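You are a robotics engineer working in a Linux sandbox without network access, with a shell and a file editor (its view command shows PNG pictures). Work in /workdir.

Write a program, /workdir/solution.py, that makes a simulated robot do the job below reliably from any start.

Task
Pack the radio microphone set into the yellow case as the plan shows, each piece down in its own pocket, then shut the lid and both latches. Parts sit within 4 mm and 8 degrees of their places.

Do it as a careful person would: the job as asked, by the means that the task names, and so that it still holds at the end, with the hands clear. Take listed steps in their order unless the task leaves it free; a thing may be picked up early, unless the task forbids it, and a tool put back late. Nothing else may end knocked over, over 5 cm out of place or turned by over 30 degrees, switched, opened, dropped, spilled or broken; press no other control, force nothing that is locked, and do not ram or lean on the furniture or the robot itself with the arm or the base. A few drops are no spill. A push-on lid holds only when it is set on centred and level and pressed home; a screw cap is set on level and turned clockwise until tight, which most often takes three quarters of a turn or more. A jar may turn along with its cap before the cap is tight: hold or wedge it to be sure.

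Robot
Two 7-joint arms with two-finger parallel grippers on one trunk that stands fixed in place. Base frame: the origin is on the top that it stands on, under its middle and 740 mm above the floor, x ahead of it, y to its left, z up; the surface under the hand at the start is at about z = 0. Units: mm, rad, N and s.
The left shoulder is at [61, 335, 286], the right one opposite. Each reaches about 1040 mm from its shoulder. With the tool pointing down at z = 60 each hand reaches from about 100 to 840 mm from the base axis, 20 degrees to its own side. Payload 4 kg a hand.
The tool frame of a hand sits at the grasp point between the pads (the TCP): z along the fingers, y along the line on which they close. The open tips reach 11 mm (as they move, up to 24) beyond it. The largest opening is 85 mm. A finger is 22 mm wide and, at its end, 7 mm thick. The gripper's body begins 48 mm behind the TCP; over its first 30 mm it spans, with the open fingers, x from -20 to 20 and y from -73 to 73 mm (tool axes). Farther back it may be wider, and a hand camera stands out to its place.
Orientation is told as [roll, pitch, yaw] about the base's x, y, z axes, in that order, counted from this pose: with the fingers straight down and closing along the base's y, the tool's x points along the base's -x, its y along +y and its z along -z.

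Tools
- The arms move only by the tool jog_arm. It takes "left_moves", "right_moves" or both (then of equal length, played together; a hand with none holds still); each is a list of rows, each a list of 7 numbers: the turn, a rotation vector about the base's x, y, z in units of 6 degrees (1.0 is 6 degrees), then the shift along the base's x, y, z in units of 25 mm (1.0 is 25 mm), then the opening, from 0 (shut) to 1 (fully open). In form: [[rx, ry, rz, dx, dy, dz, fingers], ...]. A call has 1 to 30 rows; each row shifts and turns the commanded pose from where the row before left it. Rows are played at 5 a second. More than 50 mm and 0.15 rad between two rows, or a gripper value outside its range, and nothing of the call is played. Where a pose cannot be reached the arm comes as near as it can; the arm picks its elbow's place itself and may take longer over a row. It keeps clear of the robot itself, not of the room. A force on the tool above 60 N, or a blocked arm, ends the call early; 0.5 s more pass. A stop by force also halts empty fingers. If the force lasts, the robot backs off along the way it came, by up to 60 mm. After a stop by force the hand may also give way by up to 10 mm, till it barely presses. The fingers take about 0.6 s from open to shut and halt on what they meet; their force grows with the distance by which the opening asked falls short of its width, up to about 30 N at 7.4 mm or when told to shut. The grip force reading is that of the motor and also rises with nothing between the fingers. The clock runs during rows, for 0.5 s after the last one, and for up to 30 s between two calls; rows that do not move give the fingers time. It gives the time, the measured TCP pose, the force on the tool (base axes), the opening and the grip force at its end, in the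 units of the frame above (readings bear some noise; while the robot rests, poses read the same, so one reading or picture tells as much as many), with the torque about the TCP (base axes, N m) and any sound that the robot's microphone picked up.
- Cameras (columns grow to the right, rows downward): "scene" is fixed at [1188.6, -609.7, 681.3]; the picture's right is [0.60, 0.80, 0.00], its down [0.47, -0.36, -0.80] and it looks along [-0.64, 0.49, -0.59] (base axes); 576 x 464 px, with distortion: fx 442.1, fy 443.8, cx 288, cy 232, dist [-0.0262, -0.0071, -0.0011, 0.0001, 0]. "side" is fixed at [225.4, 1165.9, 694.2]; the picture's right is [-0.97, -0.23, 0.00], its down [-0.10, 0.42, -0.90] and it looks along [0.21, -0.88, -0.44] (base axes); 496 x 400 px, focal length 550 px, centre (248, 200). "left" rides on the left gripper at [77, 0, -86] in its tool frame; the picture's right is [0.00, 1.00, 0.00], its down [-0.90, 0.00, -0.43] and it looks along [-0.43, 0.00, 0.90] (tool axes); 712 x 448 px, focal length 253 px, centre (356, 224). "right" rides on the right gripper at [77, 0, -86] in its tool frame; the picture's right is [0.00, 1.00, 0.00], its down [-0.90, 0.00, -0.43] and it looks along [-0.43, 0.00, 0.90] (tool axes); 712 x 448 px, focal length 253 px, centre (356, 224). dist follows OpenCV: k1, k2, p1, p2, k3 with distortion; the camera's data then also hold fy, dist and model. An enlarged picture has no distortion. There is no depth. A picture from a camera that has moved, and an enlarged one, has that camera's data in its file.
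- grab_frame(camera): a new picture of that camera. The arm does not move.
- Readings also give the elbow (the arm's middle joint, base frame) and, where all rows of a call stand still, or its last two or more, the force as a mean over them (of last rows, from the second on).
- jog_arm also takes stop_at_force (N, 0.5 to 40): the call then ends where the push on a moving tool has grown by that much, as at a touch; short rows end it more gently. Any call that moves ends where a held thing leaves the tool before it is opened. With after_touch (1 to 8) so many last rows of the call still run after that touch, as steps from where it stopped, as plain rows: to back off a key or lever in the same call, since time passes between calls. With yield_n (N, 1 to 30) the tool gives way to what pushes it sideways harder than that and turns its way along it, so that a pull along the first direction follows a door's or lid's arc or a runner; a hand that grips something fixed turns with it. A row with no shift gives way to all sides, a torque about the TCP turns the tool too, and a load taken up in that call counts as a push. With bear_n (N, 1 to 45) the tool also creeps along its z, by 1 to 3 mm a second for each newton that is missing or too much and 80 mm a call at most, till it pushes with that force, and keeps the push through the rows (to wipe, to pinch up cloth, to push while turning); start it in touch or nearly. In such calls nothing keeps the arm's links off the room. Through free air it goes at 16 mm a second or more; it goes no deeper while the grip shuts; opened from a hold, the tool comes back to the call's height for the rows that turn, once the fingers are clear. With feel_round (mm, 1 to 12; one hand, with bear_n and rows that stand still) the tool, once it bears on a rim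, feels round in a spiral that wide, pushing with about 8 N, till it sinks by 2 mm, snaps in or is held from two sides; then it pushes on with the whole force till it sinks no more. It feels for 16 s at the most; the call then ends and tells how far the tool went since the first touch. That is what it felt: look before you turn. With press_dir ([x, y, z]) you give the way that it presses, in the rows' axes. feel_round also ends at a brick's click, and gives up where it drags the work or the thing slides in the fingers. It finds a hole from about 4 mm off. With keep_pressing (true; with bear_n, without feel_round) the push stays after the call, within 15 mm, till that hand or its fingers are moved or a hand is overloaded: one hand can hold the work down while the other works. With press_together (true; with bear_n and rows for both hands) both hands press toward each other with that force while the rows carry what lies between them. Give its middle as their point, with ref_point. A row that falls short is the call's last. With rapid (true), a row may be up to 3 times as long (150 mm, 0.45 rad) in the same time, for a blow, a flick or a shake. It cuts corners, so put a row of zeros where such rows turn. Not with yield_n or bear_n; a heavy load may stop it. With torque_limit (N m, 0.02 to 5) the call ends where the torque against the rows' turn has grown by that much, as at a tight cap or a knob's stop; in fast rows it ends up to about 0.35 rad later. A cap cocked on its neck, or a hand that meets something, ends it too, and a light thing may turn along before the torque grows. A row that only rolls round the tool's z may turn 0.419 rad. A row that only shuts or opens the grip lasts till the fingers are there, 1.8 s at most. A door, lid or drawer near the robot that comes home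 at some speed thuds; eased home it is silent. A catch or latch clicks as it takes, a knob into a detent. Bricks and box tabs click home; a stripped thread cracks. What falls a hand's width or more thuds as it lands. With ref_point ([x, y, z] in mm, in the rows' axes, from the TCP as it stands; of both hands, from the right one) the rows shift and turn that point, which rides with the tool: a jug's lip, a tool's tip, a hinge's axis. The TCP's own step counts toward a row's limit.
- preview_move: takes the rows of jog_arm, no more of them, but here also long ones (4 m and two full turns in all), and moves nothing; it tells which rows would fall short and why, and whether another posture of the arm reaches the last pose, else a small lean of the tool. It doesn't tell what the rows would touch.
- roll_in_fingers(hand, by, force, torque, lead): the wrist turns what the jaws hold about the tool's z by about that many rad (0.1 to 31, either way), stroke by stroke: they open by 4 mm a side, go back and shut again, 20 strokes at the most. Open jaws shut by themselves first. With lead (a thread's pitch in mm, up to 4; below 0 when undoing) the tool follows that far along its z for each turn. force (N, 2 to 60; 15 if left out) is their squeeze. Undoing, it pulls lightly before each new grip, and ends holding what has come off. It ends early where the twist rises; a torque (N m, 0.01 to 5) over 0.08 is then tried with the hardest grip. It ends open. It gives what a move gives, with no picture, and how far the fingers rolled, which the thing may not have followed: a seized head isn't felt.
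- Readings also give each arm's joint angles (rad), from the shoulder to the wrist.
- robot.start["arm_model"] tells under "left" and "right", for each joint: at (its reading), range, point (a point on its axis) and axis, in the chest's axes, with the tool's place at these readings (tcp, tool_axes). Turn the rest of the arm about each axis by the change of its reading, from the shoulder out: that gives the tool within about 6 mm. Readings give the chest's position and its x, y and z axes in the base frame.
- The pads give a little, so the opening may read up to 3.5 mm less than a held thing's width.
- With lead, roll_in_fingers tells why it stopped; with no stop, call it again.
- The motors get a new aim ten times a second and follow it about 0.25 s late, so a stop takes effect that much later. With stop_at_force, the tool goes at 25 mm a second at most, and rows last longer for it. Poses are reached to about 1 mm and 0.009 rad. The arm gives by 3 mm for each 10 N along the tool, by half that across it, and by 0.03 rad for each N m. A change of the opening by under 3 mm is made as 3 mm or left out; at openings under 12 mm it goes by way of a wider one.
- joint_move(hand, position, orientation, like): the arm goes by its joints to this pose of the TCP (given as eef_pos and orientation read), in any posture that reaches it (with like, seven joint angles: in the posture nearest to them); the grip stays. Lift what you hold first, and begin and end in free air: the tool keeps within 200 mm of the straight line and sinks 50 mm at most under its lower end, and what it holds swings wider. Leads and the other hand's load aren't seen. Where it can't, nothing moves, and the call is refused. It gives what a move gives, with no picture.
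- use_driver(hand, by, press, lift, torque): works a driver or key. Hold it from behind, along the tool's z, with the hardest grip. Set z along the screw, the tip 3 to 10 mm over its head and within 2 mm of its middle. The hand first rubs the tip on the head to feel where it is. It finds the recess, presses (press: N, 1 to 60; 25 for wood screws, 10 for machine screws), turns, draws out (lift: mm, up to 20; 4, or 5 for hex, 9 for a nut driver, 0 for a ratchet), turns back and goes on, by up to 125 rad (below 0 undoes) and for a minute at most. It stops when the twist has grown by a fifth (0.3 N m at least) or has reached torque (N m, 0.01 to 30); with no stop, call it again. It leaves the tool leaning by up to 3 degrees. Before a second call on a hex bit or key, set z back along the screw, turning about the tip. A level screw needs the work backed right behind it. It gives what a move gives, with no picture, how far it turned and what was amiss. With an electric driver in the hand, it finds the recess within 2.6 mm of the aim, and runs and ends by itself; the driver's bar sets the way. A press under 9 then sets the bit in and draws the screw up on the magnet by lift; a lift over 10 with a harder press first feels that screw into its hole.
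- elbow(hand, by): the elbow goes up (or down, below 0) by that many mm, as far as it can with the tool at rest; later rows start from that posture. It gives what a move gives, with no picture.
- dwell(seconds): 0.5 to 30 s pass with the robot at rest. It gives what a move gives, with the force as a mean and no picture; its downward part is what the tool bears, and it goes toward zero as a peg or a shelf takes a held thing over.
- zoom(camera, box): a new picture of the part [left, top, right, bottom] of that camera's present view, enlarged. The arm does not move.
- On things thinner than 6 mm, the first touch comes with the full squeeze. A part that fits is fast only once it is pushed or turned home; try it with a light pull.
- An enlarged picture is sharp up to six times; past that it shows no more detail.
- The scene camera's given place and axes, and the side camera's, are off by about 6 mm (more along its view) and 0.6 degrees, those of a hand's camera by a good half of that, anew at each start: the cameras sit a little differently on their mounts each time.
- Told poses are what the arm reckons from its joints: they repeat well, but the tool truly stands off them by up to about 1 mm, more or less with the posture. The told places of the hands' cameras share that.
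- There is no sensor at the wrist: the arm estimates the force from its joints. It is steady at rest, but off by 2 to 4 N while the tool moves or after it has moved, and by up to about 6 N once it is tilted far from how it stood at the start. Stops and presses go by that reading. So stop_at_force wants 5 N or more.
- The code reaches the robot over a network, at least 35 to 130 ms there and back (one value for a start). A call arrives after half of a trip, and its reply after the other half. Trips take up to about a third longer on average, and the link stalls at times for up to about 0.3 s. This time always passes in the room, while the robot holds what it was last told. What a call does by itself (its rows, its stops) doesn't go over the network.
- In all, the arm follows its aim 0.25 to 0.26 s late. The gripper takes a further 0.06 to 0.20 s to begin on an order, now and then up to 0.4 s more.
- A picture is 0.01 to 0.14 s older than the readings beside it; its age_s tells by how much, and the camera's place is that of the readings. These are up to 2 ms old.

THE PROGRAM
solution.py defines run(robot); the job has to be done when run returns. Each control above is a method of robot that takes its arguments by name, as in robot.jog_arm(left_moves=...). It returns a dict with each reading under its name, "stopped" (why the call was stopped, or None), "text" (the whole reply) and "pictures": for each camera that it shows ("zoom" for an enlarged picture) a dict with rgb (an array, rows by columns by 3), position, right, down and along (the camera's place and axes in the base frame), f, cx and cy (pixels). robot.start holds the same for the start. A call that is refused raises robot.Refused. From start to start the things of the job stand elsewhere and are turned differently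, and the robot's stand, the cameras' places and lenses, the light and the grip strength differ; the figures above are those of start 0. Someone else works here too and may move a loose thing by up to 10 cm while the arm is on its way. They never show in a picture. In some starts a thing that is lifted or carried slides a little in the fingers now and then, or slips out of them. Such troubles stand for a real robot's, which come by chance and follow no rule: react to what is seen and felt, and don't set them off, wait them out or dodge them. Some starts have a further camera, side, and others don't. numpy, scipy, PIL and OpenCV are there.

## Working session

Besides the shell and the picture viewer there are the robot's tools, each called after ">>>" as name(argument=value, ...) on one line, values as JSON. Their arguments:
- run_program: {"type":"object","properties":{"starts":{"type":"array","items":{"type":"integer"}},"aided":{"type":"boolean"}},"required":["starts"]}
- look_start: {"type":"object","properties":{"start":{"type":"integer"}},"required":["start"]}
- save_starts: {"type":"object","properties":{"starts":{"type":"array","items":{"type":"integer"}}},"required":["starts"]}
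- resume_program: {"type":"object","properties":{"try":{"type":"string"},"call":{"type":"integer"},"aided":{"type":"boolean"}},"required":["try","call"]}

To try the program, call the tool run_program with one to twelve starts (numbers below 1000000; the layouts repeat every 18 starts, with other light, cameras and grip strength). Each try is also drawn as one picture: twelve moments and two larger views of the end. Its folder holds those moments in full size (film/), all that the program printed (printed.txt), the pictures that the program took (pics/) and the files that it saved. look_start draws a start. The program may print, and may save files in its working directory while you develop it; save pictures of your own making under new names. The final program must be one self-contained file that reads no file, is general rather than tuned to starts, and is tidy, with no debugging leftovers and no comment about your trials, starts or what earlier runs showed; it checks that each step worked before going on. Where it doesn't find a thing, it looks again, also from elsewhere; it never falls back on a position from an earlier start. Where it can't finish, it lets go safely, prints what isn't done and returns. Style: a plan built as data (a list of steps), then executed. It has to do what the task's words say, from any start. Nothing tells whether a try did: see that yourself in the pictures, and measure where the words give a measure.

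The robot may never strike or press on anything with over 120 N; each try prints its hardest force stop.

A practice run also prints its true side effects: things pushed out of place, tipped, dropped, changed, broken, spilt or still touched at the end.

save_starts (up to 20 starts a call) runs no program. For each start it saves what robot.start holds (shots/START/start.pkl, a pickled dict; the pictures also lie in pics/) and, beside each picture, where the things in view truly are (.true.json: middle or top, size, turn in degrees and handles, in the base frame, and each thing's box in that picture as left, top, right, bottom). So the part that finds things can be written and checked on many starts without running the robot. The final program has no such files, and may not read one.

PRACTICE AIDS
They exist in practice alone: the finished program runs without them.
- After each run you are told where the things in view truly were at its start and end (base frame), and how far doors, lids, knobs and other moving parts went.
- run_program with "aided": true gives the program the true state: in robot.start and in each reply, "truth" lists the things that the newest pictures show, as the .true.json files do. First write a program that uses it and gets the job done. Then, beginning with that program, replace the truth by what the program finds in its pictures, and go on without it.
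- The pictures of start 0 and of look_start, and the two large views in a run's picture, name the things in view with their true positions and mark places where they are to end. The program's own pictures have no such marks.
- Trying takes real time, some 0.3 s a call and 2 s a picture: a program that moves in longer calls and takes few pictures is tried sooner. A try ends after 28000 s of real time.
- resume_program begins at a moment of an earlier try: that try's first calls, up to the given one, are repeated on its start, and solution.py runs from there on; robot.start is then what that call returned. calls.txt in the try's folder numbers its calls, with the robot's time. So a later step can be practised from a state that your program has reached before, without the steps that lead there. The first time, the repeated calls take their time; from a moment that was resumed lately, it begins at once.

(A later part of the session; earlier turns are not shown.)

```bash
cd /workdir; cat src/i_workplace.py
```

```text
# ---------------------------------------------------------------- getting about and looking round

SAFE_HEIGHT = 400.0     # above the open lid and the plan
HIGH_UP = (SAFE_HEIGHT - 15, SAFE_HEIGHT + 30)
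AHEAD = Frame((400, 0, 0))  # the middle of what the hands reach
BEHIND = -40.0          # no hand goes farther back than this to look
SEARCH_RADIUS = 720.0   # how far from the case pieces are looked for
FALL_REACH = 250.0      # how far from where it was last seen a piece may lie fallen


class Workplace:
    """The two hands and what they have seen. One hand works while the other is parked."""

    def __init__(self, robot):
        self.robot = robot
        self.hands = [Hand(robot, side) for side in ("left", "right")]
        self.scene = Scene()
        self.wanted = {pocket: pocket.kinds[0] for pocket in POCKETS}
        self.spots = []     # places on the table where pieces have stood
        self.lost = []      # where pieces were last seen that are now missing
        self.unrest = 0     # the setbacks since a piece last went in; they vary the choice of grasp and place
        self.dice = np.random.default_rng(1)

    def other(self, hand):
        return self.hands[hand is self.hands[0]]

    def solids(self, hand, without=None):
        other = self.other(hand)
        return self.scene.solids(without) + other.arm.solids(other.joints, other.opening)

    def blockers(self, hand, without=None):
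        """What can hide something from a hand's camera; its load has a margin, lest its outline pass for an edge behind it."""
        load = Piece(hand.load.kind, hand.tool @ hand.held).solids() if hand.load else []
        return Solids(self.solids(hand, without or hand.load) + hand.arm.solids(hand.joints, hand.opening)[:3]
                      + [solid._replace(half=solid.half + 3) for solid in load])

    def travel(self, hand, goal):
        """Takes a hand, with what it holds, to a pose by a clear route."""
        load = hand.load
        spheres = load_spheres(load, hand.held, hand.opening) if load else hand_spheres(max(hand.opening, hand.grip))
        route = Space(hand.arm, self.solids(hand, load)).route(hand.joints, hand.aim, goal, spheres, bool(load), approved=hand.can)
        if route is None:
            raise Setback(f"the {hand.side} hand has no clear way")
        hand.go(*route.poses, stride=34.0 if load else ROW_SHIFT)

    def swing_out(self, hand):
        """Raises a hand above everything, and brings its arm by the joints to where it parks."""
        reach = hand.aim[:2] - hand.arm.shoulder[:2]
        high = np.r_[hand.arm.shoulder[:2] + reach * min(1, 440 / np.linalg.norm(reach)), SAFE_HEIGHT + 50, hand.aim[3:]]
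        for goal in (np.r_[hand.aim[:2], max(hand.aim[2], SAFE_HEIGHT - 20), hand.aim[3:]], high):
            hand.play(eased(hand.aim, goal, ROW_SHIFT))
            hand.aim = hand.pose
        if hand.pose[2] < SAFE_HEIGHT - 30 or not hand.jump(shifted(hand.park, 60 * UP)):
            raise Setback(f"the {hand.side} arm cannot take up its working posture")
        hand.go(np.r_[hand.park[:5], hand.aim[5]])

    def raise_hands(self):
        for hand in self.hands:
            if not hand.idle:
                self.swing_out(hand)

    def park(self, hand):
        """Takes a hand out of the way, and its arm back into the posture with the elbow on top."""
        if not hand.idle and not attempt("park a hand", self.travel, hand, hand.park):
            hand.feel(shifted(hand.aim, np.clip(hand.aim[2] - 300, -100, 0) * hand.tool.axes[:, 2]))
            hand.aim = hand.pose
            if not attempt("park a hand", self.travel, hand, hand.park):
                self.swing_out(hand)
        if np.abs(hand.joints - hand.arm.posture(hand.park)).max() > 0.4:
            hand.jump(hand.park)

    def withdraw(self):
        for hand in self.hands:
            self.park(hand)

    def cleared(self, hand, poses):
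        """Parks the other hand; whether this one can then go through some poses."""
        self.park(self.other(hand))
        return hand.can(poses)

    def visit(self, points, worth, heights, near, hands=None, facing=UP, suits=lambda pose: True):
        """Takes a hand to where it best sees these points; gives the hand and how well it sees each."""
        options = []
        for hand in hands or self.hands:
            solids = self.scene.solids() + self.other(hand).parked
            space, blockers = Space(hand.arm, solids), Solids([*solids, hand.arm.base])
            count = 700
            aims = points[self.dice.choice(len(points), count, p=worth / worth.sum())]
            height = self.dice.uniform(*heights, count)
            poses = np.c_[aims[:, :2] + facing[:2] * height[:, None] + self.dice.normal(0, 0.4, (count, 2)) * height[:, None], height,
                          np.zeros(count), self.dice.uniform(-0.45, 0.5, count), self.dice.uniform(-np.pi, np.pi, count)]
            links, stretch = space.arm_gaps(poses)
            handy = (links > 25) & (stretch > 260) & (stretch < 700) & (poses[:, 0] > BEHIND)
            poses = poses[handy & np.array([suits(pose) for pose in poses])][:130]
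            for pose in poses[space.gaps(poses, hand_spheres(FULL_OPENING)) > 35] if len(poses) else []:
                shares = hand.shares(pose, points, facing, near, blockers)
                gain = shares @ worth / (1 + np.linalg.norm(pose[:3] - hand.aim[:3]) / 3000)
                options.append((gain, hand, pose, shares, space))
        for gain, hand, pose, shares, space in sorted(options, key=lambda option: -option[0])[:15]:
            route = gain > 0 and space.route(hand.joints, hand.aim, pose, hand_spheres(FULL_OPENING), detours=25 * bool(self.scene.board))
            if route and self.cleared(hand, route.poses):
                hand.grip = FULL_OPENING
                hand.go(*route.poses)
                return hand, shares
        raise Setback("no hand gets a view of the place")

    def empty_pockets(self):
        return [pocket for pocket in POCKETS if all(piece.pocket is not pocket for piece in self.scene.pieces)]

    def packed(self):
        return [piece for piece in self.scene.pieces if piece.pocket]

    def loose(self):
        return [piece for piece in self.scene.pieces if not piece.pocket]

    def missing(self):
        """The kinds of piece that are neither packed nor seen on the table."""
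        kinds = list(THE_SET)
        for piece in self.scene.pieces:
            kinds.remove(piece.kind)
        return kinds

    def lose(self, piece):
        """Forgets where a piece is, so that it is looked for anew."""
        self.scene.pieces.remove(piece)
        self.lost.append(piece.frame.origin)

    def see_case(self, hand, picture, reach):
        """Fits the open case to a picture; False if it does not show within that reach of where it was."""
        case = self.scene.case
        frame, found = refine(picture, open_case_edges(self.empty_pockets()), case.frame, (reach / 2, reach / 2, 0.7, 0.003, 0.003, reach / 300),
                              self.blockers(hand), reaches=np.geomspace(reach, 1, 4))
        if found.support < 0.5 - 4 / max(found.count, 1):
            return False
        case.frame = Frame.flat(*frame.origin[:2], frame.yaw)
        return True

    def hunt_case(self, hand, picture, reach, swing):
        """Finds the open case in a picture though it has been shifted and turned; False if it does not show."""
        case = self.scene.case
        before = case.frame
        case.frame = locate([picture], case_marks(), before, reach, swing)[1]
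        frames = [case.frame @ Frame.flat(0, 0, yaw) for yaw in np.radians(np.arange(-4, 4.1, 1))]
        case.frame = search([picture], open_case_edges(self.empty_pockets()), frames, 15, 3, self.blockers(hand))[0][1]
        if self.see_case(hand, picture, 6):
            return True
        case.frame = before
        return False

    def overviews(self):
        """The first picture of every camera, and new ones of the fixed cameras."""
        shots = self.robot.start["pictures"]
        fixed = [name for name in shots if name not in ("left", "right")]
        return [*(hand.first_picture for hand in self.hands), *(Picture(shots[name]) for name in fixed),
                *(Picture(self.robot.grab_frame(camera=name)["pictures"][name]) for name in fixed)]

    def find_case(self):
        """Goes over the places where the overviews seem to show the case, till it is seen from above."""
        guesses = [locate([picture], case_marks(), AHEAD, 800) for picture in self.overviews()]
        for _, frame in sorted(guesses, key=lambda guess: -guess[0]):
            self.scene.case = Case(frame)
            points = frame([(pocket.x, pocket.y, FOAM_TOP) for pocket in POCKETS])
            hand, _ = self.visit(points, np.ones(len(points)), HIGH_UP, 450)
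            if self.hunt_case(hand, hand.look(), 250, np.pi):
                return
        raise Setback("the case is not in sight")

    def find_plan(self):
        """Finds the plan's board in the overviews, or else by looking round from high up."""
        pictures, ring, unseen = self.overviews(), circle(*self.scene.case.frame.origin[:2], 130, 450), np.ones(40)
        for _ in range(8):
            found = max((match_plan(picture, AHEAD, 900) for picture in pictures), key=lambda option: option.score)
            if found.score > FAINT:
                self.scene.board = found.frame
                return
            hand, shares = self.visit(ring, unseen, HIGH_UP, 600)
            pictures, unseen = [hand.look()], unseen * (1 - 0.7 * shares)
        raise Setback("the plan is not in sight")

    def calibrate_cameras(self):
        """Finds how each hand's camera truly sits, from views of the empty case."""
        case = self.scene.case
        points = case.frame([(pocket.x, pocket.y, FOAM_TOP) for pocket in POCKETS])
        pictures = {}
        for hand in sorted(self.hands, key=lambda hand: np.linalg.norm(hand.aim[:3] - case.frame.origin)):
            yaws = []
            for heights in ((250, 330), (150, 200), (150, 200)):
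                self.visit(points, np.ones(len(points)), heights, 260, [hand],
                           suits=lambda pose: all(abs(wrap(pose[5] - yaw)) > 1.2 for yaw in yaws))
                yaws.append(hand.aim[5])
                pictures.setdefault(hand, []).append(hand.look(points.mean(0), 170))
        frame, mounts, found = calibrate(case.frame, list(pictures.values()))
        if found.support < 0.45:
            self.find_case()
            raise Setback("the views of the case do not agree")
        case.frame = frame
        for hand, mount in zip(pictures, mounts):
            hand.mount = mount

    def read_plan(self):
        """Reads from the plan which of two like pieces goes where."""
        pairs = [pocket for pocket in POCKETS if len(pocket.kinds) > 1]
        sheet = sheet_frame(self.scene.board)
        points = self.scene.board(np.concatenate([patch(pocket) for pocket in POCKETS]))
        hand, _ = self.visit(points + 6 * sheet.axes[:, 2], np.ones(len(points)), (250, SAFE_HEIGHT), 500, facing=sheet.axes[:, 2])
        picture = hand.look(points.mean(0), 250)
        score, board, _ = match_plan(picture, self.scene.board, 200)
        if score < FAINT:
            self.find_plan()
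            raise Setback("the plan is not where it seemed to be")
        self.scene.board = board
        for pocket in pairs:
            pixels = picture.project(board(patch(pocket)))
            self.wanted[pocket] = max(pocket.kinds, key=lambda kind: sample(picture.channel(kind.tint), pixels).mean())
        if len({self.wanted[pocket] for pocket in pairs}) < len(pairs):
            raise Setback("the plan cannot be read")

    def notice(self, hand, picture):
        """Takes a closer look at whatever in a picture could be a missing piece that stands on the table."""
        for tint in ("red", "blue", "green", "orange", "gold", "pale"):
            for point in hints(picture, tint):
                kinds = {kind for kind in self.missing() if kind.tint == tint or kind is TIN and tint == "pale"}
                blockers = self.blockers(hand)
                if np.linalg.norm(point - self.scene.case.frame.origin) > SEARCH_RADIUS:
                    continue
                if blockers.clearance(point[None, None], 0)[0] < 6 or blockers.hide(picture.camera.origin, point[None])[0]:
                    continue
                guesses = [(match(picture, kind, point, 30 if kind.size[0] > 100 else 20, blockers), kind)
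                           for kind in kinds if kind.text or not self.lost]
                for guess, kind in sorted(guesses, key=lambda pair: -pair[0].score):
                    if guess.score > LIKELY + 0.1 * (tint == "pale") and guess.shown > 0.75 and self.identify(hand, kind, guess.frame):
                        break

    def identify(self, hand, kind, guess):
        """Keeps a piece if an enlarged picture shows it where it is guessed to be; its print tells which way round it is."""
        picture = hand.look(guess.origin, max(kind.size) / 2 + 25)
        found = match(picture, kind, guess.origin, 12, self.blockers(hand))
        ahead, back = read_label(picture, kind, found.frame) if kind.text else (1, 0)
        if found.score < (SURE if kind.text else BEYOND_DOUBT) or found.shown < 0.75 or max(ahead, back) < LEGIBLE:
            return False
        self.scene.pieces.append(Piece(kind, found.frame @ Frame.flat(0, 0, np.pi * (back > ahead))))
        self.spots += [found.frame.origin * (1, 1, 0)] * (not self.lost)
        return True

    def notice_fallen(self, picture, inspected):
        """Inspects the patches in a picture that could be a lost piece."""
        eye, known = picture.camera.origin, Solids(self.scene.solids())

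        def resting(point):
            """Where a piece that shows in the direction of a point would lie on what is behind it."""
            ray = point + np.outer(np.arange(-130, 130, 4), unit(point - eye))
            return ray[max(np.argmax(known.hide(eye, ray)) - 7, 0)]

        for kind in set(self.missing()):
            alike = [solid for piece in self.scene.pieces if kind.tint in ("pale", piece.kind.tint) for solid in piece.solids()]
            if kind is TIN:
                alike += [solid for solid in self.scene.case.solids() if solid.name != "foam"]
            reach = FALL_REACH if kind.form == "box" else SEARCH_RADIUS
            points = [resting(point) for point in hints(picture, kind.tint, alike + board_solids(self.scene.board))
                      if any(np.linalg.norm((point - last)[:2]) < reach for last in self.lost)]
            for point in points[:3]:
                if kind in self.missing() and all(other is not kind or np.linalg.norm(point - place) > 20 for other, place in inspected):
                    inspected.append((kind, point))
                    self.inspect(kind, point)

    def look_round(self, point, radius):
        """Enlarged pictures of a ball from up to three sides."""
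        pictures = []
        for bearing in self.scene.case.frame.yaw + np.radians([-90, 0, 180, 90]):
            facing = turn(yaw=bearing) @ unit(np.array([0.7, 0, 1]))
            try:
                hand, _ = self.visit(point[None] + 15 * UP, np.ones(1), (190, 260), 260, facing=facing,
                                     suits=lambda pose: unit(self.hands[0].eye(pose).origin - point) @ facing > 0.92)
            except Setback:
                continue
            pictures.append(hand.look(point, radius))
            if len(pictures) == 3:
                break
        return pictures

    def inspect(self, kind, point):
        """Keeps a piece that lies near a point in whatever way, and gives up on those that it has pushed aside."""
        pictures = self.look_round(point, max(kind.size) / 2 + 45)
        if len(pictures) < 2:
            return
        known, movable = self.scene.solids(), {other.kind.name for other in self.loose()} - {kind.name}
        found = match_fallen(pictures, kind, point, known, movable)
        if FAINT < found.score < BEYOND_DOUBT:
            found = max(found, match_fallen(pictures, kind, found.frame.origin, known, movable), key=lambda option: option.score)
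        if found.score < (SURE + BEYOND_DOUBT) / 2:
            return
        piece = Piece(kind, oriented(pictures, kind, found.frame))
        if not piece.turns:
            piece.frame = standing(kind, piece.frame.origin, piece.frame.yaw)
        for other in self.loose():
            if piece.gap(other) < -7:
                self.lose(other)
        self.scene.pieces.append(piece)

    def count_in(self, piece):
        """Counts a loose piece as packed if it lies in its pocket."""
        local, axis = self.scene.case.frame.inverse() @ piece.frame, 0 if piece.kind.form == "mic" else 2
        for pocket in self.empty_pockets():
            place = seat(pocket)
            if self.wanted[pocket] is piece.kind and is_seated(local, place) and local.axes[:, axis] @ place.axes[:, axis] > 0.995:
                piece.pocket, piece.seat = pocket, Frame(place.origin, local.axes)

    def sweep(self, around, reach, heights, views):
        """Looks over a part of the table, from where it shows most that is not yet seen, till no piece is missing."""
        steps = np.linspace(-reach, reach, 31)
        cells = np.array([(around[0] + x, around[1] + y, 40) for x in steps for y in steps if np.hypot(x, y) < reach])
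        cells[self.scene.case.holds(cells) & bool(self.lost), 2] = CARRY_BOTTOM
        unseen, inspected = np.exp(-2 * (np.linalg.norm((cells - around)[:, :2], axis=1) / reach) ** 2), []
        for _ in range(views):
            if not self.missing():
                return
            gaps = Solids(self.scene.solids()[1:]).clearance(cells[:, None], 0, far=500)
            hand, shares = self.visit(cells, unseen * (gaps > 15) * np.exp(-(gaps / 200) ** 2) + 1e-9, heights, heights[1] + 30)
            picture = hand.look()
            self.notice(hand, picture)
            if self.lost:
                self.notice_fallen(picture, inspected)
            unseen = unseen * (1 - 0.9 * shares)

    def survey(self):
        """Looks for the missing pieces: first where they were last seen, then all over the table."""
        for last in self.lost[::-1]:
            self.sweep(last, FALL_REACH, (200, 300), 3)
        self.sweep(self.scene.case.frame.origin, SEARCH_RADIUS, (230, SAFE_HEIGHT), 8)
        missing = self.missing()
        if missing:
            # a microphone that was seen back to front would cover its neighbour, so these are looked for anew
            self.scene.pieces = [piece for piece in self.scene.pieces if piece.pocket or piece.kind.form != "mic"]
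            raise Setback("not found: " + ", ".join(kind.name for kind in missing))
        self.lost = []
        for piece in self.loose():
            self.count_in(piece)

    def track(self, hand, picture, piece):
        """Follows a loose piece in a picture; gives how far it has moved, or None if it does not show near where it was."""
        blockers = self.blockers(hand, piece)
        start = search([picture], piece_edges(piece.kind), [piece.frame], 9, 3, blockers)[0][1]
        found = settle([picture], piece.kind, start, blockers)
        moved = np.linalg.norm(found.frame.origin - piece.frame.origin)
        if found.score < (FAINT if moved < 3 else SURE):
            return None
        piece.frame = found.frame
        return moved

    def review(self, hand, wanted):
        """Looks anew at the wanted piece under a hand, and at the loose ones around it."""
        picture, changed = hand.look(), []
        for piece in self.loose():
            shown = judge(picture, piece_edges(piece.kind), piece.frame, self.blockers(hand, piece)).shown
            if piece is wanted or shown > 0.55 and np.linalg.norm(piece.frame.origin - picture.camera.origin) < 330:
                moved = self.track(hand, picture, piece)
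                if moved is None and (piece is wanted or shown > 0.8):
                    self.lose(piece)
                if piece not in self.scene.pieces or moved and moved > 8:
                    changed.append(piece.kind.name)
        if changed:
            raise Setback("not where it was: " + ", ".join(changed))
```

```bash
cd /workdir; cat src/g_finding.py; cat dev/debug.py
```

```text
# ---------------------------------------------------------------- finding things in pictures

Match = namedtuple("Match", "score frame shown")
SURE, LIKELY, FAINT = 0.5, 0.35, 0.3    # scores of a match: believed, worth a closer look, and enough where it is expected
BEYOND_DOUBT = 0.62                     # the score of a match that needs no second try, however the piece lies
LEGIBLE = 0.45                          # the score of a print that is believed


def hints(picture, tint, known=()):
    """Points over the table where the picture shows, outside known solids, a patch that could be a piece; bright ones first."""
    light, view = picture.channel("light"), picture.open_view().copy()
    for solid in known:
        corners = picture.camera.local(solid.frame(lattice(*np.outer(solid.half + 2, (-1, 1)))))
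        if corners[:, 2].min() > 10:
            cv2.fillConvexPoly(view, cv2.convexHull(picture.pixels(corners).astype(np.int32)), 0)
    if tint == "pale":
        grey = picture.colours().min(2) > 0.7 * picture.colours().max(2)
        masks = [grey & (light > level) for level in np.arange(0, -1.2, -0.08)]
    else:
        masks = [picture.channel(tint) > 0.35]
    points = []
    for mask in masks:
        mask = cv2.morphologyEx((mask * view).astype(np.uint8), cv2.MORPH_CLOSE, np.ones((3, 3), np.uint8))
        count, labels, stats, centres = cv2.connectedComponentsWithStats(mask)
        for index in range(1, count):
            point = picture.on_level(centres[index], 55 if tint == "pale" else 30)[0]
            scale, (width, height, area) = picture.scale(point), stats[index, 2:]
            if area < max(130 * scale ** 2, 14, 0.2 * width * height) or max(width, height) > 220 * scale:
                continue
            if tint == "pale":
                gap = cv2.distanceTransform((labels != index).astype(np.uint8), cv2.DIST_L2, 3)
                if np.median(light[gap == 0]) - np.percentile(light[(gap > 2) & (gap < 4 + 18 * scale)], 88) < 0.1:
                    continue
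            if unit(picture.camera.origin - point)[2] > 0.45 and all(np.linalg.norm(point - other) > 14 for other in points):
                points.append(point)
    return points


def judge(picture, edges, frame, blockers):
    """How well the picture shows a thing at a frame, and what share of its edges is in view."""
    listed = edges(frame.local(picture.camera.origin))
    count = sum(len(points) for _, points, _, _ in traced(picture, listed, picture.camera.inverse() @ frame, blockers))
    return Match(search([picture], edges, [frame], 0, 1.0, blockers)[0][0], frame, count / sum(len(edge.points) for edge in listed))


def settle(pictures, kind, frame, blockers, spread=(4, 4, 0, 0, 0, 0.12)):
    """A piece's frame fitted to pictures; spread is along and about the base's axes."""
    edges = piece_edges(kind)

    def moved(change):
        return Frame(frame.origin + change[:3], spin(change[3:]) @ frame.axes)

    def sight(picture):
        camera = picture.camera.inverse()
        return Sight(picture, edges, lambda change: camera @ moved(change), blockers)

    found = moved(fit([sight(picture) for picture in pictures], np.maximum(spread, 1e-6)).change)
    scores, _, shown = zip(*(judge(picture, edges, found, blockers) for picture in pictures))
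    return Match(np.mean(scores), found, np.mean(shown))


def standing(kind, point, yaw):
    return Frame.flat(*point[:2], yaw) @ rests(kind)[0][0]


def match(picture, kind, near, reach, blockers):
    """The best match for a piece of this kind that stands on the table near a point."""
    def best(frames, reach):
        found = search([picture], piece_edges(kind), frames, reach, max(3.0, reach / 6, 2 / picture.scale(near)), blockers)
        return max((settle([picture], kind, frame, blockers) for _, frame in found[:4]), key=lambda option: option.score)

    span = 360 if kind.form == "mic" else 180 if kind.text else 1
    first = best([standing(kind, near, yaw) for yaw in np.radians(np.arange(0, span, min(12.0, 800 / kind.size[0])))], reach)
    if kind.form != "mic":
        return first
    # a microphone's body also fits when it is slid along or turned end for end
    slid = [standing(kind, first.frame((x, 0, 0)), first.frame.yaw + yaw)
            for x in range(-60, 61, 4) for yaw in np.radians([0, 176, 180, 184])]
    return max(first, best(slid, 3), key=lambda option: option.score)


def match_fallen(pictures, kind, near, known, movable):
    """The best match, in pictures from several sides, for a piece that lies near a point in whatever way."""
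    edges, blockers, skin = piece_edges(kind), Solids(known), Piece(kind, Frame()).skin()
    to_floor = (POCKET_FLOOR - FOAM_TOP) * UP
    firm = Solids(solid._replace(frame=solid.frame.shifted(to_floor)) if solid.name == "foam" else solid
                  for solid in known if solid.name not in movable)
    dice = np.random.default_rng(0)

    def merit(score, frame, tolerance):
        """A score, less for sinking into things that it cannot have pushed aside."""
        return score + 0.04 * min(firm.clearance(frame(skin[:, :3])[None], skin[:, 3])[0] + tolerance, 0)

    attitudes = [turn(yaw=yaw) @ rest.axes for rest, _ in rests(kind) for yaw in np.radians(range(0, 360, 12))]
    attitudes += list(Rotation.random(300 if kind.form == "round" else 900, 0).as_matrix())
    frames = [Frame(near, axes) for axes in attitudes]
    for step, reach in ((7, 28), (4, 12), (2.5, 5)):
        found = sorted(search(pictures, edges, frames, reach, step, blockers, reach), key=lambda pair: -merit(*pair, step + 2))
        frames = [Frame(frame.origin, spin(dice.normal(0, size * step, 3)) @ frame.axes) for _, frame in found[:30] for size in np.linspace(0, 0.025, 8)]
    options = [settle(pictures, kind, frame, blockers, (3, 3, 3, 0.08, 0.08, 0.08)) for _, frame in found[:10]]
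    return max((option._replace(score=merit(option.score, option.frame, 4)) for option in options), key=lambda option: option.score)


def ink(image):
    """The print in a picture of a label, cropped and at a standard size, with mean 0 and norm 1."""
    rows, columns = (np.flatnonzero(np.sort(image, axis=axis).take(-2, axis=axis) > 0.45 * image.max()) for axis in (1, 0))
    if min(len(rows), len(columns)) < 4:
        return np.zeros((16, 64))
    image = cv2.resize(image[rows[0]:rows[-1] + 1, columns[0]:columns[-1] + 1], (64, 16), interpolation=cv2.INTER_AREA)
    image = cv2.GaussianBlur(image, (0, 0), 1.3)
    return (image - image.mean()) / max(np.linalg.norm(image - image.mean()), 1e-6)


def read_label(picture, kind, frame):
    """How well a piece's print matches as the frame stands, and turned half round."""
    length, width = np.subtract(kind.label or (58, 20), 2.5)
    x, y = np.meshgrid(np.arange(-length / 2, length / 2, 0.25), np.arange(width / 2, -width / 2, -0.25))
    face = sample(picture.colours(), picture.project(frame(np.dstack([x, y, np.full_like(x, kind.size[2] / 2)])))).max(2)
    seen = ink(np.maximum(np.percentile(face, 75) - face, 0))
    sheet = Image.new("L", (400, 80))
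    ImageDraw.Draw(sheet).text((10, 5), kind.text, 255, ImageFont.load_default(48), stroke_width=1)
    printed = ink(np.asarray(sheet, np.float32))
    return (seen * printed).sum(), (seen[::-1, ::-1] * printed).sum()


def oriented(pictures, kind, frame):
    """Of the frames that give a piece the same outline, the one that its print, or the lack of it, tells."""
    def legibility(option):
        facing = [picture for picture in pictures if unit(option.local(picture.camera.origin))[2] > 0.35]
        return max((read_label(picture, kind, option)[0] for picture in facing), default=LEGIBLE)

    if kind.form == "mic":
        return Frame(frame.origin, turn(pitch=-np.arcsin(frame.axes[2, 0]), yaw=frame.yaw))
    if not kind.text:
        return frame
    twins = lattice([0], range(0, 360, 6)) if kind.form == "round" else lattice([0, 180], [0, 180])
    return max((frame @ Frame(axes=turn(roll, 0, yaw)) for roll, yaw in np.radians(twins)), key=legibility)


def see_held(picture, kind, grasp):
    """How a piece lies in the fingers, as a match in the tool's frame; it may have slid or swung from where it was gripped."""
    edges, camera, tool, gripped = piece_edges(kind), picture.camera.inverse(), picture.tool, grasp.frame.inverse()
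    down = unit(-tool.axes[2] * (1, 0, 1))
    axes = np.c_[np.cross((0, 1, 0), down), (0, 1, 0), down]
    squash = min(picture.opening / grasp.width, 1) if kind is WINDSHIELD else 1
    pivot = np.array([0, 0, tip_reach(picture.opening) - 8])

    def fitted(slide, swing):
        def moved(change):
            return nudge(np.r_[pivot + axes @ (change[:3] + slide * UP), change[3:6] + (0, swing, 0)]) @ gripped.shifted(-pivot)

        def seen(change):
            return tool @ Frame(axes=np.diag([1, squash + change[6], 1])) @ moved(change)

        sight = Sight(picture, edges, lambda change: camera @ seen(change), None)
        change = fit([sight], (1.3, 0.8, 2.5, 0.008, 0.015, 0.008, 0.06)).change
        found = judge(picture, edges, seen(change), None)._replace(frame=moved(change))
        return found.score - 0.012 * np.linalg.norm(found.frame.origin - gripped.origin) - 0.1 * bool(swing), found

    options = [fitted(slide, 0) for slide in range(0, 21, 5)]
    if kind is not WINDSHIELD and max(found.score for _, found in options) < SURE:
        options += [fitted(slide, swing) for slide in (0, 6, 12) for swing in np.radians(range(-50, 51, 4))]
    return max(options, key=lambda option: option[0])[1]


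def match_plan(picture, around, reach):
    """The best match for the plan's board: by its colours, and by how much of its drawing then fits."""
    score, board = locate([picture], board_marks(), around, reach)
    board, found = refine(picture, sheet_edges, board, (10, 10, 0, 0, 0, 0.05), reaches=(12, 8, 5, 3))
    return Match(min(score, 0.8 * found.support), board, 1.0)


def latch_angle(picture, case, x):
    """(score, angle) at which a picture best shows a latch: by its outline, with none of the case's yellow inside."""
    shifts, top = np.outer(np.arange(-4, 5), case.axes[:, 0]), lattice((-10, 0, 10), range(-24, 3, 2), [60])

    def score(frame):
        return shift_scores(picture, latch_edges, frame, shifts, 1.5).max() - sample(picture.channel("yellow"), picture.project(frame(top))).mean()

    return max((score(case @ latch_frame(x, angle)), angle) for angle in np.radians(range(-3, 74)))


def calibrate(case, pictures):
    """The case's frame, each camera's true seat and the fit, from each hand's pictures of the empty case."""
    edges = open_case_edges(POCKETS)
    spread, sights = [8, 8, 0.03] + [3, 3, 4, 0.005, 0.005, 0.005] * len(pictures), []

    def sight(picture, mount, stray):
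        def place(change):
            camera = picture.told.shifted(change[stray:stray + 3]) @ nudge(change[mount:mount + 6])
            return camera.inverse() @ case @ Frame.flat(*change[:3])
        return Sight(picture, edges, place, None)

    for index, own in enumerate(pictures):
        for picture in own:
            sights.append(sight(picture, 3 + 6 * index, len(spread)))
            spread += [0.5, 0.5, 0.5]
    found = fit(sights, spread, (10, 7, 5, 3, 2, 1.2, 1))
    mounts = [nudge(found.change[3 + 6 * index:9 + 6 * index]) for index in range(len(pictures))]
    return case @ Frame.flat(*found.change[:3]), mounts, found
# ================= development wrapper
import pickle as _pk, time as _time, traceback as _tb, functools as _ft
_N={'radio receiver':RECEIVER,'mains adapter':ADAPTER,'lapel tin':TIN,'red belt pack':RED_PACK,'blue belt pack':BLUE_PACK,'spare cell':CELL,'windshield':WINDSHIELD,'red vocal microphone':RED_MIC,'blue vocal microphone':BLUE_MIC}
class _D: last=None; text=''; reply={}; cmd={}; pics=[]; truth=[]; t=0; calls=0; job=None; stack=[]
_LOG=open('log.txt','w'); _MV=open('moves.txt','w')
def _log(*a): print(f'[{_D.calls} {_D.t:.0f}s]',*a,flush=True,file=_LOG)
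class _R:
    def __init__(s,r): s.r=r; s.start=r.start; s.Refused=r.Refused; _D.truth=r.start.get('truth') or []
    def __getattr__(s,n):
        f=getattr(s.r,n)
        def g(**k):
            try: d=f(**k)
            except s.r.Refused as e: _log('REFUSED',n,e); raise
            _D.text=d.get('text','').replace('\n',' '); _D.reply=d
            _D.calls+=1; _D.t=d.get('time_s',_D.t)
            if d.get('truth') and n in('grab_frame','zoom'): _D.truth=d['truth']
            if d.get('stopped') and 'as much as was asked' not in d['stopped']: _log('  STOP',n,d['stopped'][:200])
            for ln in d.get('text','').splitlines():
                if 'leant' in ln: _log('  LEAN',n,ln,_D.stack,d.get('left_joint angles'),d.get('right_joint angles')); print('LEAN',_D.calls,ln,_D.stack[-1:])
            if d.get('heard'): _log('  HEARD',d['heard'])
            for sd in('left','right'):
                if _D.job and (h:=_D.job.hands[sd=='right']).load and h.load.kind is WINDSHIELD and sd+'_opening' in d: print(_D.calls,f'{_D.t:.1f} GRIP',n,sd,round(h.grip,1),d[sd+'_opening'],d[sd+'_gripper_force'],d[sd+'_eef_pos'],_D.stack[-1:],d.get('stopped'),file=_MV,flush=True)
                if sd+'_eef_pos' not in d: continue
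                rows=k.get(sd+'_moves'); m=np.array(d[sd+'_eef_pos'])
                if rows is not None and sd in _D.cmd: _D.cmd[sd]=_D.cmd[sd]+25*np.array(rows)[:,3:6].sum(0)
                if rows is not None or k.get('hand')==sd: print(_D.calls,f'{_D.t:.1f}',n,sd,len(rows or []),'pos',m,'err',(m-_D.cmd.get(sd,m)).round(1),'open',d[sd+'_opening'],'F',d[sd+'_contact_force'],{a:b for a,b in k.items() if 'moves' not in a and n=='jog_arm'},d.get('stopped'),_D.stack[-1:],file=_MV,flush=True)
                if sd not in _D.cmd or (d.get('stopped') and rows is not None) or k.get('hand')==sd: _D.cmd[sd]=m
            return d
        return g
_look=Hand.look
def _look2(self,*a,**k):
    p=_look(self,*a,**k)
    _D.pics.append(dict(jpg=cv2.imencode('.png',p.rgb)[1],position=p.told.origin,right=p.told.axes[:,0],down=p.told.axes[:,1],along=p.told.axes[:,2],f=p.focal[0],cx=p.centre[0]+.5,cy=p.centre[1]+.5,tcp=p.tool.origin,R=p.tool.axes,opening=p.opening,cam=self.side,truth=_D.truth,tag=_D.stack[-1] if _D.stack else '',call=_D.calls,mount=(self.mount.origin,self.mount.axes),state=_state()))
    p.index=len(_D.pics)-1
    return p
Hand.look=_look2
def _state():
    j=_D.job
    if not j: return None
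    s=j.scene; F=lambda f: None if f is None else (f.origin,f.axes)
    return dict(case=F(s.case and s.case.frame),lid=s.case and s.case.lid,board=F(s.board),pieces=[(p.kind.name,F(p.frame),POCKETS.index(p.pocket) if p.pocket else None,F(p.seat)) for p in s.pieces],mounts=[F(h.mount) for h in j.hands],joints=[h.joints for h in j.hands],aims=[h.aim for h in j.hands],spots=list(j.spots))
def _vs(kind,frame):
    c=[t for t in _D.truth if _N.get(t['name']) is kind]
    if not c or frame is None: return ''
    t=min(c,key=lambda t:np.linalg.norm(frame.origin-t['centre']))
    return f"err {(frame.origin-t['centre']).round(1)} {np.degrees(wrap(frame.yaw-np.radians(t['yaw']))):.1f} tilt {t.get('tilt')}"
def _case(f):
    t=[t for t in _D.truth if t['name']=='yellow case']
    return f"case {f.origin[:2].round(1)} {np.degrees(f.yaw):.2f}"+(f" err {(f.origin-t[0]['centre'])[:2].round(1)} {np.degrees(wrap(f.yaw-np.radians(t[0]['yaw']))):.1f}" if t else '')
def _watch(owner,name,show=None,quiet=False):
    get=(lambda:owner[name]) if isinstance(owner,dict) else (lambda:getattr(owner,name))
    try: f=get()
    except (KeyError,AttributeError): return
    def g(*a,**k):
        if a and isinstance(a[0],Workplace): _D.job=a[0]
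        _D.stack.append(name); t0=_time.process_time()
        try: r=f(*a,**k)
        except Setback as e:
            if not getattr(e,'told',0): _log(name,'SETBACK',e); e.told=1
            raise
        finally: _D.stack.pop()
        m=show(r,*a,**k) if show else ''
        if m is not None and not quiet: _log(name,m,f'cpu {_time.process_time()-t0:.1f}' if _time.process_time()-t0>1.5 else '')
        return r
    owner.__setitem__(name,g) if isinstance(owner,dict) else setattr(owner,name,g)
_G=globals()
exec(open('/workdir/dev/watches.py').read())
_run=run
def run(robot):
    try:
        if 'arm_model' in robot.start: _pk.dump(robot.start,open('start.pkl','wb'))
        _run(_R(robot))
    except Exception: print(_tb.format_exc())
    finally: _pk.dump(_D.pics,open('pics.pkl','wb')); _log('END cpu',round(_time.process_time()),'pics',len(_D.pics))

def _restore(robot,run,index):
    import os
    d=_pk.load(open(f'/workdir/runs/{run}/pics.pkl','rb'))[index]; st=d['state']
    p=f'/workdir/runs/{run}/start.pkl'; robot.start=_pk.load(open(p if os.path.exists(p) else f"/workdir/shots/{run.split('start')[1]}/start.pkl",'rb')); _pk.dump(robot.start,open('start.pkl','wb'))
    j=Job(robot); _D.job=j; r=robot.dwell(seconds=.5); _D.calls=d['call']+1; s=j.scene
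    s.case=Case(Frame(*st['case'])); s.case.lid=st['lid']; s.board=Frame(*st['board'])
    for n,f,pk,se in st['pieces']:
        p=Piece(next(k for k in THE_SET if k.name==n),Frame(*f)); s.pieces.append(p)
        if pk is not None: p.pocket=POCKETS[pk]; p.seat=Frame(*se)
    j.spots=[np.array(t['centre'])*(1,1,0) for t in robot.start.get('truth') or [] if t['name'] in _N] if 'spots' not in st else st['spots']
    for h,m,a in zip(j.hands,st['mounts'],st['aims']): h.mount=Frame(*m); h.aim=a; h.read(r); h.aim=h.pose; h.grip=h.opening if h.opening<84 else 85.
    return j
```

```bash
cd /workdir; cat src/j_packing.py; cat dev/watches.py
```

```text
# ---------------------------------------------------------------- moving the pieces

EMPTY, SLACK = 8.0, 0.8 # fingers that stand closer than this, or squeeze less, hold nothing
HOME, SUNK = 3.5, 11.0  # a piece that stops closer than this over its seat is down, or at least past the pocket's rim
ASTRAY = 6.5            # a hand that has sunk farther than this from its aim has tipped the piece over the rim
EASY_REACH = 660.0      # from a shoulder, on the level


class Mover(Workplace):
    """Takes pieces up, and sets them down in a pocket or on the table."""

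    def choose(self, pieces, targets, awkward=False, suits=lambda target: True):
        """The cheapest transfer of one of the pieces that an arm can go through, with the poses that lead to it, or None."""
        options = []
        for piece, hand in itertools.product(pieces, self.hands):
            solids = self.scene.solids(piece) + self.other(hand).parked
            options += [(cost + hand.idle, transfer, solids) for cost, transfer in transfers(hand, solids, piece, targets, awkward)]
        extra = Counter({transfer.grasp.frame: self.dice.uniform(0, 2 * self.unrest) for _, transfer, _ in options})
        for _ in range(min(len(options), 40)):
            _, transfer, solids = options.pop(np.argmin([cost + extra[t.grasp.frame] + extra[t.target.frame] for cost, t, _ in options]))
            if not suits(transfer.target):
                extra[transfer.target.frame] += 100
                continue
            ways = rehearse(transfer, solids)
            if ways and self.cleared(transfer.hand, ways[0] + ways[1]):
                return transfer, ways[0]
            extra[transfer.grasp.frame] += 2
            extra[transfer.target.frame] += 0.5
        return None

    def places(self, piece):
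        """Targets on the handiest free spots of the table, at which the piece is no farther from upright than now."""
        skin, case, room = piece.skin(), self.scene.case.frame, Solids(self.scene.solids(piece)[1:])
        as_it_is = Frame((0, 0, (skin[:, 3] - skin[:, :3] @ piece.frame.axes[2]).max()), piece.frame.axes)
        ways = [(Frame.flat(0, 0, case.yaw + yaw) @ frame, turns) for yaw in np.radians(range(0, 360, 45))
                for frame, turns in (*rests(piece.kind), (as_it_is, piece.turns)) if turns <= piece.turns]
        outlines = np.array([frame(skin[:, :3]) for frame, _ in ways])
        spots = np.array([(a + b) / 2 for a, b in itertools.combinations_with_replacement(self.spots, 2) if np.linalg.norm(a - b) < 300])
        reaches = np.array([np.linalg.norm((spots - hand.arm.shoulder)[:, :2], axis=1) for hand in self.hands])
        merits = room.clearance(spots[:, None] + 30 * UP, 0, far=200) - 200 * (case.local(spots)[:, 1] > 100) - 200 * (reaches.min(0) < 200)
        fitting = {}
        for reach in reaches:
            chosen = []
            for index in np.argsort(1000 * (reach > EASY_REACH) - merits):
                if len(chosen) < 3 and all(np.linalg.norm(spots[index] - other) > 50 for other in chosen):
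                    fitting[index] = room.clearance(outlines + spots[index], skin[:, 3]) > 10
                    chosen += [spots[index]] * int(fitting[index].any())
        return [Target(frame.shifted(spots[index]), 2.0, 20 * turns - merits[index] / 40)
                for index, fits in fitting.items() for frame, turns in itertools.compress(ways, fits)]

    def take(self, transfer, way_in):
        """Goes over the piece, grips it and lifts it."""
        hand, piece, grasp = transfer[:3]
        hand.grip = transfer.opening
        hand.go(*way_in)
        self.review(hand, piece)
        pose = hand.near(taking(piece, grasp))
        hover = shifted(pose, HOVER * transfer.rise)
        hand.go(shifted(pose, 45 * transfer.rise))
        if hand.feel(pose) > 4:
            hand.back_off(hover)
            piece.touches += 1
            if piece.touches > 2 * bool(piece.turns):
                self.lose(piece)
            raise Setback(f"the fingers touched something at the {piece.kind.name}")
        hand.fingers(0)
        if not (EMPTY if piece.kind is WINDSHIELD else grasp.width - 4) < hand.opening < grasp.width + 2.5:
            hand.fingers(transfer.opening)
            hand.back_off(hover)
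            self.lose(piece)
            raise Setback(f"the fingers missed the {piece.kind.name}")
        hand.load, hand.grasp, hand.held = piece, grasp, grasp.frame.inverse()
        hand.go(hover, stride=20)

    def watch_load(self, hand):
        """Sees how the piece lies in the fingers, and that it is still there; gives the picture."""
        picture, piece = hand.look(), hand.load
        found = see_held(picture, piece.kind, hand.grasp)
        if found.score > LIKELY:
            hand.held = found.frame
        piece.frame = hand.tool @ hand.held
        if hand.opening < EMPTY or hand.squeeze < SLACK and found.score < SURE:
            hand.load = None
            self.lose(piece)
            raise Setback(f"the {piece.kind.name} has slipped out of the fingers")
        return picture

    def follow_case(self, hand, picture, reach=4.0):
        """Sees where the open case stands; False if the hand had to rise to find it."""
        if self.see_case(hand, picture, reach):
            return True
        self.travel(hand, np.r_[hand.aim[:2], max(hand.aim[2], 260), hand.aim[3:]])
        picture = hand.look()
        if not (self.see_case(hand, picture, 6) or self.hunt_case(hand, picture, 130, 0.8)):
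            raise Setback("the case is not where it was")
        return False

    def placing(self, hand, target):
        """The pose at which a hand sets its load on a target, as it now lies in the fingers."""
        piece = hand.load
        for _, _, pose in placings(Space(hand.arm, self.solids(hand, piece)), piece.kind, hand.held.inverse(), hand.grasp.width, [target], -1):
            return hand.near(pose)
        raise Setback(f"the {piece.kind.name} has slid too far in the fingers")

    def let_go(self, hand):
        """Opens the fingers a little and draws them up clear of the piece."""
        hand.load = None
        hand.fingers(hand.grasp.width + LET_GO)
        hand.back_off(shifted(hand.aim, HOVER * UP))

    def insert(self, hand, target, pocket):
        """Carries the piece over its pocket, lines it up by sight and lowers it till it sits."""
        case, piece = self.scene.case, hand.load
        place = case.frame.inverse() @ target.frame
        clear = (FOAM_TOP + 6 - place.origin[2] + piece.kind.size[2] / 2) * UP

        def put():
            return self.placing(hand, target._replace(frame=case.frame @ place))

        for _ in range(4):
            self.travel(hand, over(put(), piece.kind, target))
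            if not self.follow_case(hand, self.watch_load(hand)):
                continue
            self.travel(hand, over(put(), piece.kind, target))
            if hand.feel(shifted(put(), clear)) > HOME:
                hand.back_off(over(put(), piece.kind, target))
                continue
            if not self.follow_case(hand, self.watch_load(hand), 2.5):
                continue
            hand.go(shifted(put(), clear), stride=10)
            home = put()
            if hand.feel(shifted(home, -0.7 * UP)) > HOME + 0.7:
                self.watch_load(hand)
                hand.bear(10.0, feel_round=4.5)
            if hand.pose[2] - home[2] < SUNK and np.linalg.norm((hand.pose - home)[:2]) < ASTRAY:
                break
            hand.back_off(np.r_[hand.aim[:2], shifted(home, clear)[2:]])
        else:
            raise Setback(f"the {piece.kind.name} does not go into the {pocket.name}")
        certain = (hand.tool @ hand.grasp.frame.inverse()).origin[2] - place.origin[2] < HOME
        piece.pocket, piece.seat = pocket, place
        self.let_go(hand)
        picture = hand.look()
        if self.follow_case(hand, picture) and not self.sits(hand, picture, piece) or not (certain or self.pat(hand, piece)):
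            self.lose(piece)
            raise Setback(f"the {piece.kind.name} does not sit in the {pocket.name}")
        self.unrest = 0

    def sits(self, hand, picture, piece):
        """Whether the picture shows a piece down in its pocket."""
        place = self.scene.case.frame @ piece.seat
        found = settle([picture], piece.kind, place, self.blockers(hand, piece), (1.5, 1.5, 3, 0.03, 0.03, 0.03))
        return found.score > SURE and is_seated(found.frame, place)

    def pat(self, hand, piece):
        """Whether the shut fingers feel the top of the packed piece under them as low as it should be."""
        above, top = hand.aim, piece.seat.origin[2] + (MIC_RADIUS if piece.kind.form == "mic" else piece.kind.size[2] / 2)
        low = shifted(above, UP * (top - hand.tool(oblong(0, 0, tip_reach(0), 22, 14))[:, 2].min()))
        hand.fingers(0)
        short = hand.feel(low)
        hand.back_off(above)
        return short < HOME + 1

    def set_down(self, hand, target):
        """Sets the piece that a hand holds on the table; how it stands there is then seen anew."""
        piece = hand.load
        self.travel(hand, over(self.placing(hand, target), piece.kind, target))
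        self.watch_load(hand)
        put = self.placing(hand, target)
        hand.go(over(put, piece.kind, target), stride=25)
        if hand.feel(shifted(put, -3 * UP)) > 22:
            hand.back_off(over(put, piece.kind, target))
            self.watch_load(hand)
            self.spots = [spot for spot in self.spots if np.linalg.norm(spot[:2] - target.frame.origin[:2]) > 30] or self.spots
            raise Setback(f"something is in the way of the {piece.kind.name}")
        piece.frame = target.frame
        self.let_go(hand)
        self.lose(piece)

    def put_away(self, hand):
        """Sets the piece that a hand holds on the best free spot that it can get to."""
        piece = hand.load
        self.watch_load(hand)
        space = Space(hand.arm, self.solids(hand, piece))
        options = placings(space, piece.kind, hand.held.inverse(), hand.grasp.width, self.places(piece))
        options.sort(key=lambda option: option[0] + 5 * abs(option[2][4]) + self.dice.uniform(0, 2 * self.unrest)
                     + np.linalg.norm(option[2][:3] - hand.aim[:3]) / 100)
        spheres = load_spheres(piece, hand.held, hand.grasp.width)
        for _, target, put in options[:25]:
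            route = space.route(hand.joints, hand.aim, over(put, piece.kind, target), spheres, loaded=True)
            if route and hand.can([*route.poses, np.r_[put[:3], route.poses[-1][3:]]]):
                return self.set_down(hand, target)
        raise Setback(f"there is no place for the {piece.kind.name}")

    def put_down(self, hand):
        """Lowers the piece that a hand holds onto whatever is right under it, and lets it go there."""
        piece, above = hand.load, hand.aim
        if hand.feel(np.r_[above[:2], 15, above[3:]]) < HOME:
            hand.back_off(above)
            raise Setback(f"there is nothing to set the {piece.kind.name} down on")
        piece.frame = hand.tool @ hand.held
        self.lose(piece)
        self.let_go(hand)

    def free_hands(self):
        """Has the hands set down what they hold."""
        for hand in self.hands:
            for _ in range(3):
                if hand.load:
                    attempt(f"free the {hand.side} hand", self.put_away, hand)
            if hand.load:
                self.put_down(hand)

    def recover(self):
        """Frees the hands after a setback, and takes them up and out of the way."""
        self.unrest += 1
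        self.free_hands()
        for hand in self.hands:
            if hand.aim[2] < 200:
                attempt("raise a hand", self.travel, hand, np.r_[hand.aim[:2], 200, hand.aim[3:]])
        self.withdraw()
_watch(Workplace,'raise_hands',lambda r,s:[h.joints.round(1).tolist() for h in s.hands])
_watch(Workplace,'find_case',lambda r,s:_case(s.scene.case.frame))
_watch(Workplace,'calibrate_cameras',lambda r,s:_case(s.scene.case.frame)+str([(h.mount.origin.round(1).tolist(),np.degrees(Rotation.from_matrix(h.mount.axes).as_rotvec()).round(2).tolist()) for h in s.hands]))
_watch(_G,'calibrate',lambda r,*a:f'support {r[2].support:.2f} {r[2].count}')
_watch(Workplace,'read_plan',lambda r,s:f'{s.scene.board.origin.round()} {np.degrees(s.scene.board.yaw):.1f} '+str([(t['centre'],t['yaw']) for t in _D.truth if 'plan' in t['name']])+str(all(k is p.kinds[0] for p,k in s.wanted.items())))
_watch(Workplace,'visit',lambda r,s,*a,**k:f'{r[0].side} {r[0].aim[:3].round()} {np.degrees(r[0].aim[4:]).round()} share {r[1].mean():.2f}')
for _n in('survey','notice','identify','look_round','notice_fallen','review'): _watch(Workplace,_n,quiet=True)
_watch(_G,'match',lambda r,p,k,*a,**kw:f'  #{getattr(p,"index","")} {k.name} {r.score:.2f} {r.frame.origin.round() if r.frame else None} {_vs(k,r.frame)}' if _D.stack[-1]!='notice' else None)
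_watch(_G,'match_fallen',lambda r,p,k,near,*a:f'  FALLEN #{[q.index for q in p]} {k.name} near {near.round()} {r.score:.2f} shown {r.shown:.2f} {r.frame and r.frame.origin.round()} up {r.frame and r.frame.axes[2].round(2)} {_vs(k,r.frame)}')
_watch(Workplace,'inspect',lambda r,s,k,p:(lambda q:None if q.kind is not k or q.pocket else f'  FALLEN -> {q.kind.name} turns {q.turns} pocket {q.pocket and q.pocket.name} lean {np.degrees(np.arccos(min(1,q.frame.axes[2,2]))):.0f} {_vs(q.kind,q.frame)}')(s.scene.pieces[-1]))
def _inv(r,p,k,h):
    h=h.frame.inverse()
    d=r.frame@h.inverse()
    return f'  #{p.index} {k.name} {r.score:.2f} shown {r.shown:.2f} moved {(r.frame.origin-h.origin).round(1)} {np.degrees(Rotation.from_matrix(d.axes).as_rotvec()).round(1)} {_vs(k,p.tool@r.frame)} sq {max(h.squeeze if h.load else 0 for h in _D.job.hands)}'
_watch(_G,'see_held',_inv)
_watch(Mover,'choose',lambda r,*a,**k:r and f'{r[0].piece.kind.name} {r[0].hand.side} {r[1][-1][:3].round()} {np.degrees(r[1][-1][3:]).round()} w{r[0].grasp.width} twist {r[0].grasp.twist:.1f} tcost {r[0].target.cost:.0f} legs {len(r[1])}' or 'NONE')
for _n in('take','insert','put_away','watch_load','put_down'): _watch(Mover,_n,quiet=True)
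def _keep(r,*a,**k): _D.last=r
_watch(_G,'refine',_keep); _watch(_G,'settle',_keep)
_watch(Workplace,'see_case',lambda r,s,h,p,*a:f'  #{p.index} {r} {_D.last[1].support:.2f}/{_D.last[1].count} '+_case(s.scene.case.frame))
_watch(Workplace,'hunt_case')
_watch(Workplace,'swing_out')
_watch(Mover,'sits',lambda r,s,h,p,pc:f'  #{p.index} {r} {pc.kind.name} {_D.last.score:.2f} shown {_D.last.shown:.2f} {(s.scene.case.frame@pc.seat).local(_D.last.frame.origin).round(1)} seat-'+_vs(pc.kind,s.scene.case.frame@pc.seat))
_watch(Workplace,'track',lambda r,s,h,p,q:f'  #{p.index} {q.kind.name} {"GONE" if r is None else round(r,1)} {_D.last.score:.2f} shown {_D.last.shown:.2f} {_vs(q.kind,q.frame)}' if r is None or r>4 or np.linalg.norm(q.frame.origin[:2]-h.aim[:2])<45 else None)
_watch(Hand,'feel',lambda r,h,p,*a,**k:f'  short {r:.1f} {(h.pose-p)[:3].round(1)} F {h.force}')
_watch(Hand,'bear',lambda r,h,*a,**k:f'  BEAR {h.pose[:3].round(1)} F {h.force} {_D.text.split("first touch")[-1][:24] if "feel_round" in k else ""}')
_watch(Hand,'can',lambda r,h,p:None if r else f'  CANNOT {h.side} {_D.text[:250]}')
_watch(Hand,'fingers',lambda r,h,o:f'  {o:.0f} -> {h.opening} {_D.reply.get(h.side+"_gripper_force")}' if o<h.opening-1.5 or o<42 else None)
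for _n in('swing_lid','raise_latch','press_latch','recover','shut_latch'): _watch(Closer,_n)
_watch(Closer,'push_home',lambda r,s,h,t:f'latch {r} F {h.force} rise {h.pose[2]-t[2]:.1f} y {s.scene.case.frame.local(h.pose[:3])[1]:.1f}')
_watch(_G,'latch_angle',lambda r,p,c,x:f'#{p.index} {x} {r[0]:.2f} {np.degrees(r[1]):.0f}')
_watch(Workplace,'find_plan',lambda r,s:f'{s.scene.board.origin.round()} {np.degrees(s.scene.board.yaw):.1f}')
_watch(_G,'match_plan',lambda r,*a:f'  {r.score:.2f} {r.frame.origin.round()}')
_watch(Job,'check_pockets'); _watch(Job,'make_room',lambda r,*a:r)
_watch(Job,'restage',lambda r,s,p,*a,**k:f'stage {r} {p.kind.name}')
_watch(Mover,'set_down',lambda r,s,h,t:f'stage at {t.frame.origin.round()} up {t.frame.axes[2].round(1)}')
_watch(Job,'pack',quiet=True); _watch(Mover,'pat',lambda r,s,h,p:f'PAT {r} {p.kind.name}')
_watch(Closer,'see_shut_case',lambda r,s,*a:f'{_D.last[1].support:.2f} '+_case(s.scene.case.frame))
_watch(_G,'read_label',lambda r,*a:f'  {np.round(r,2)}' if _D.stack[-1]=='identify' else None)
```

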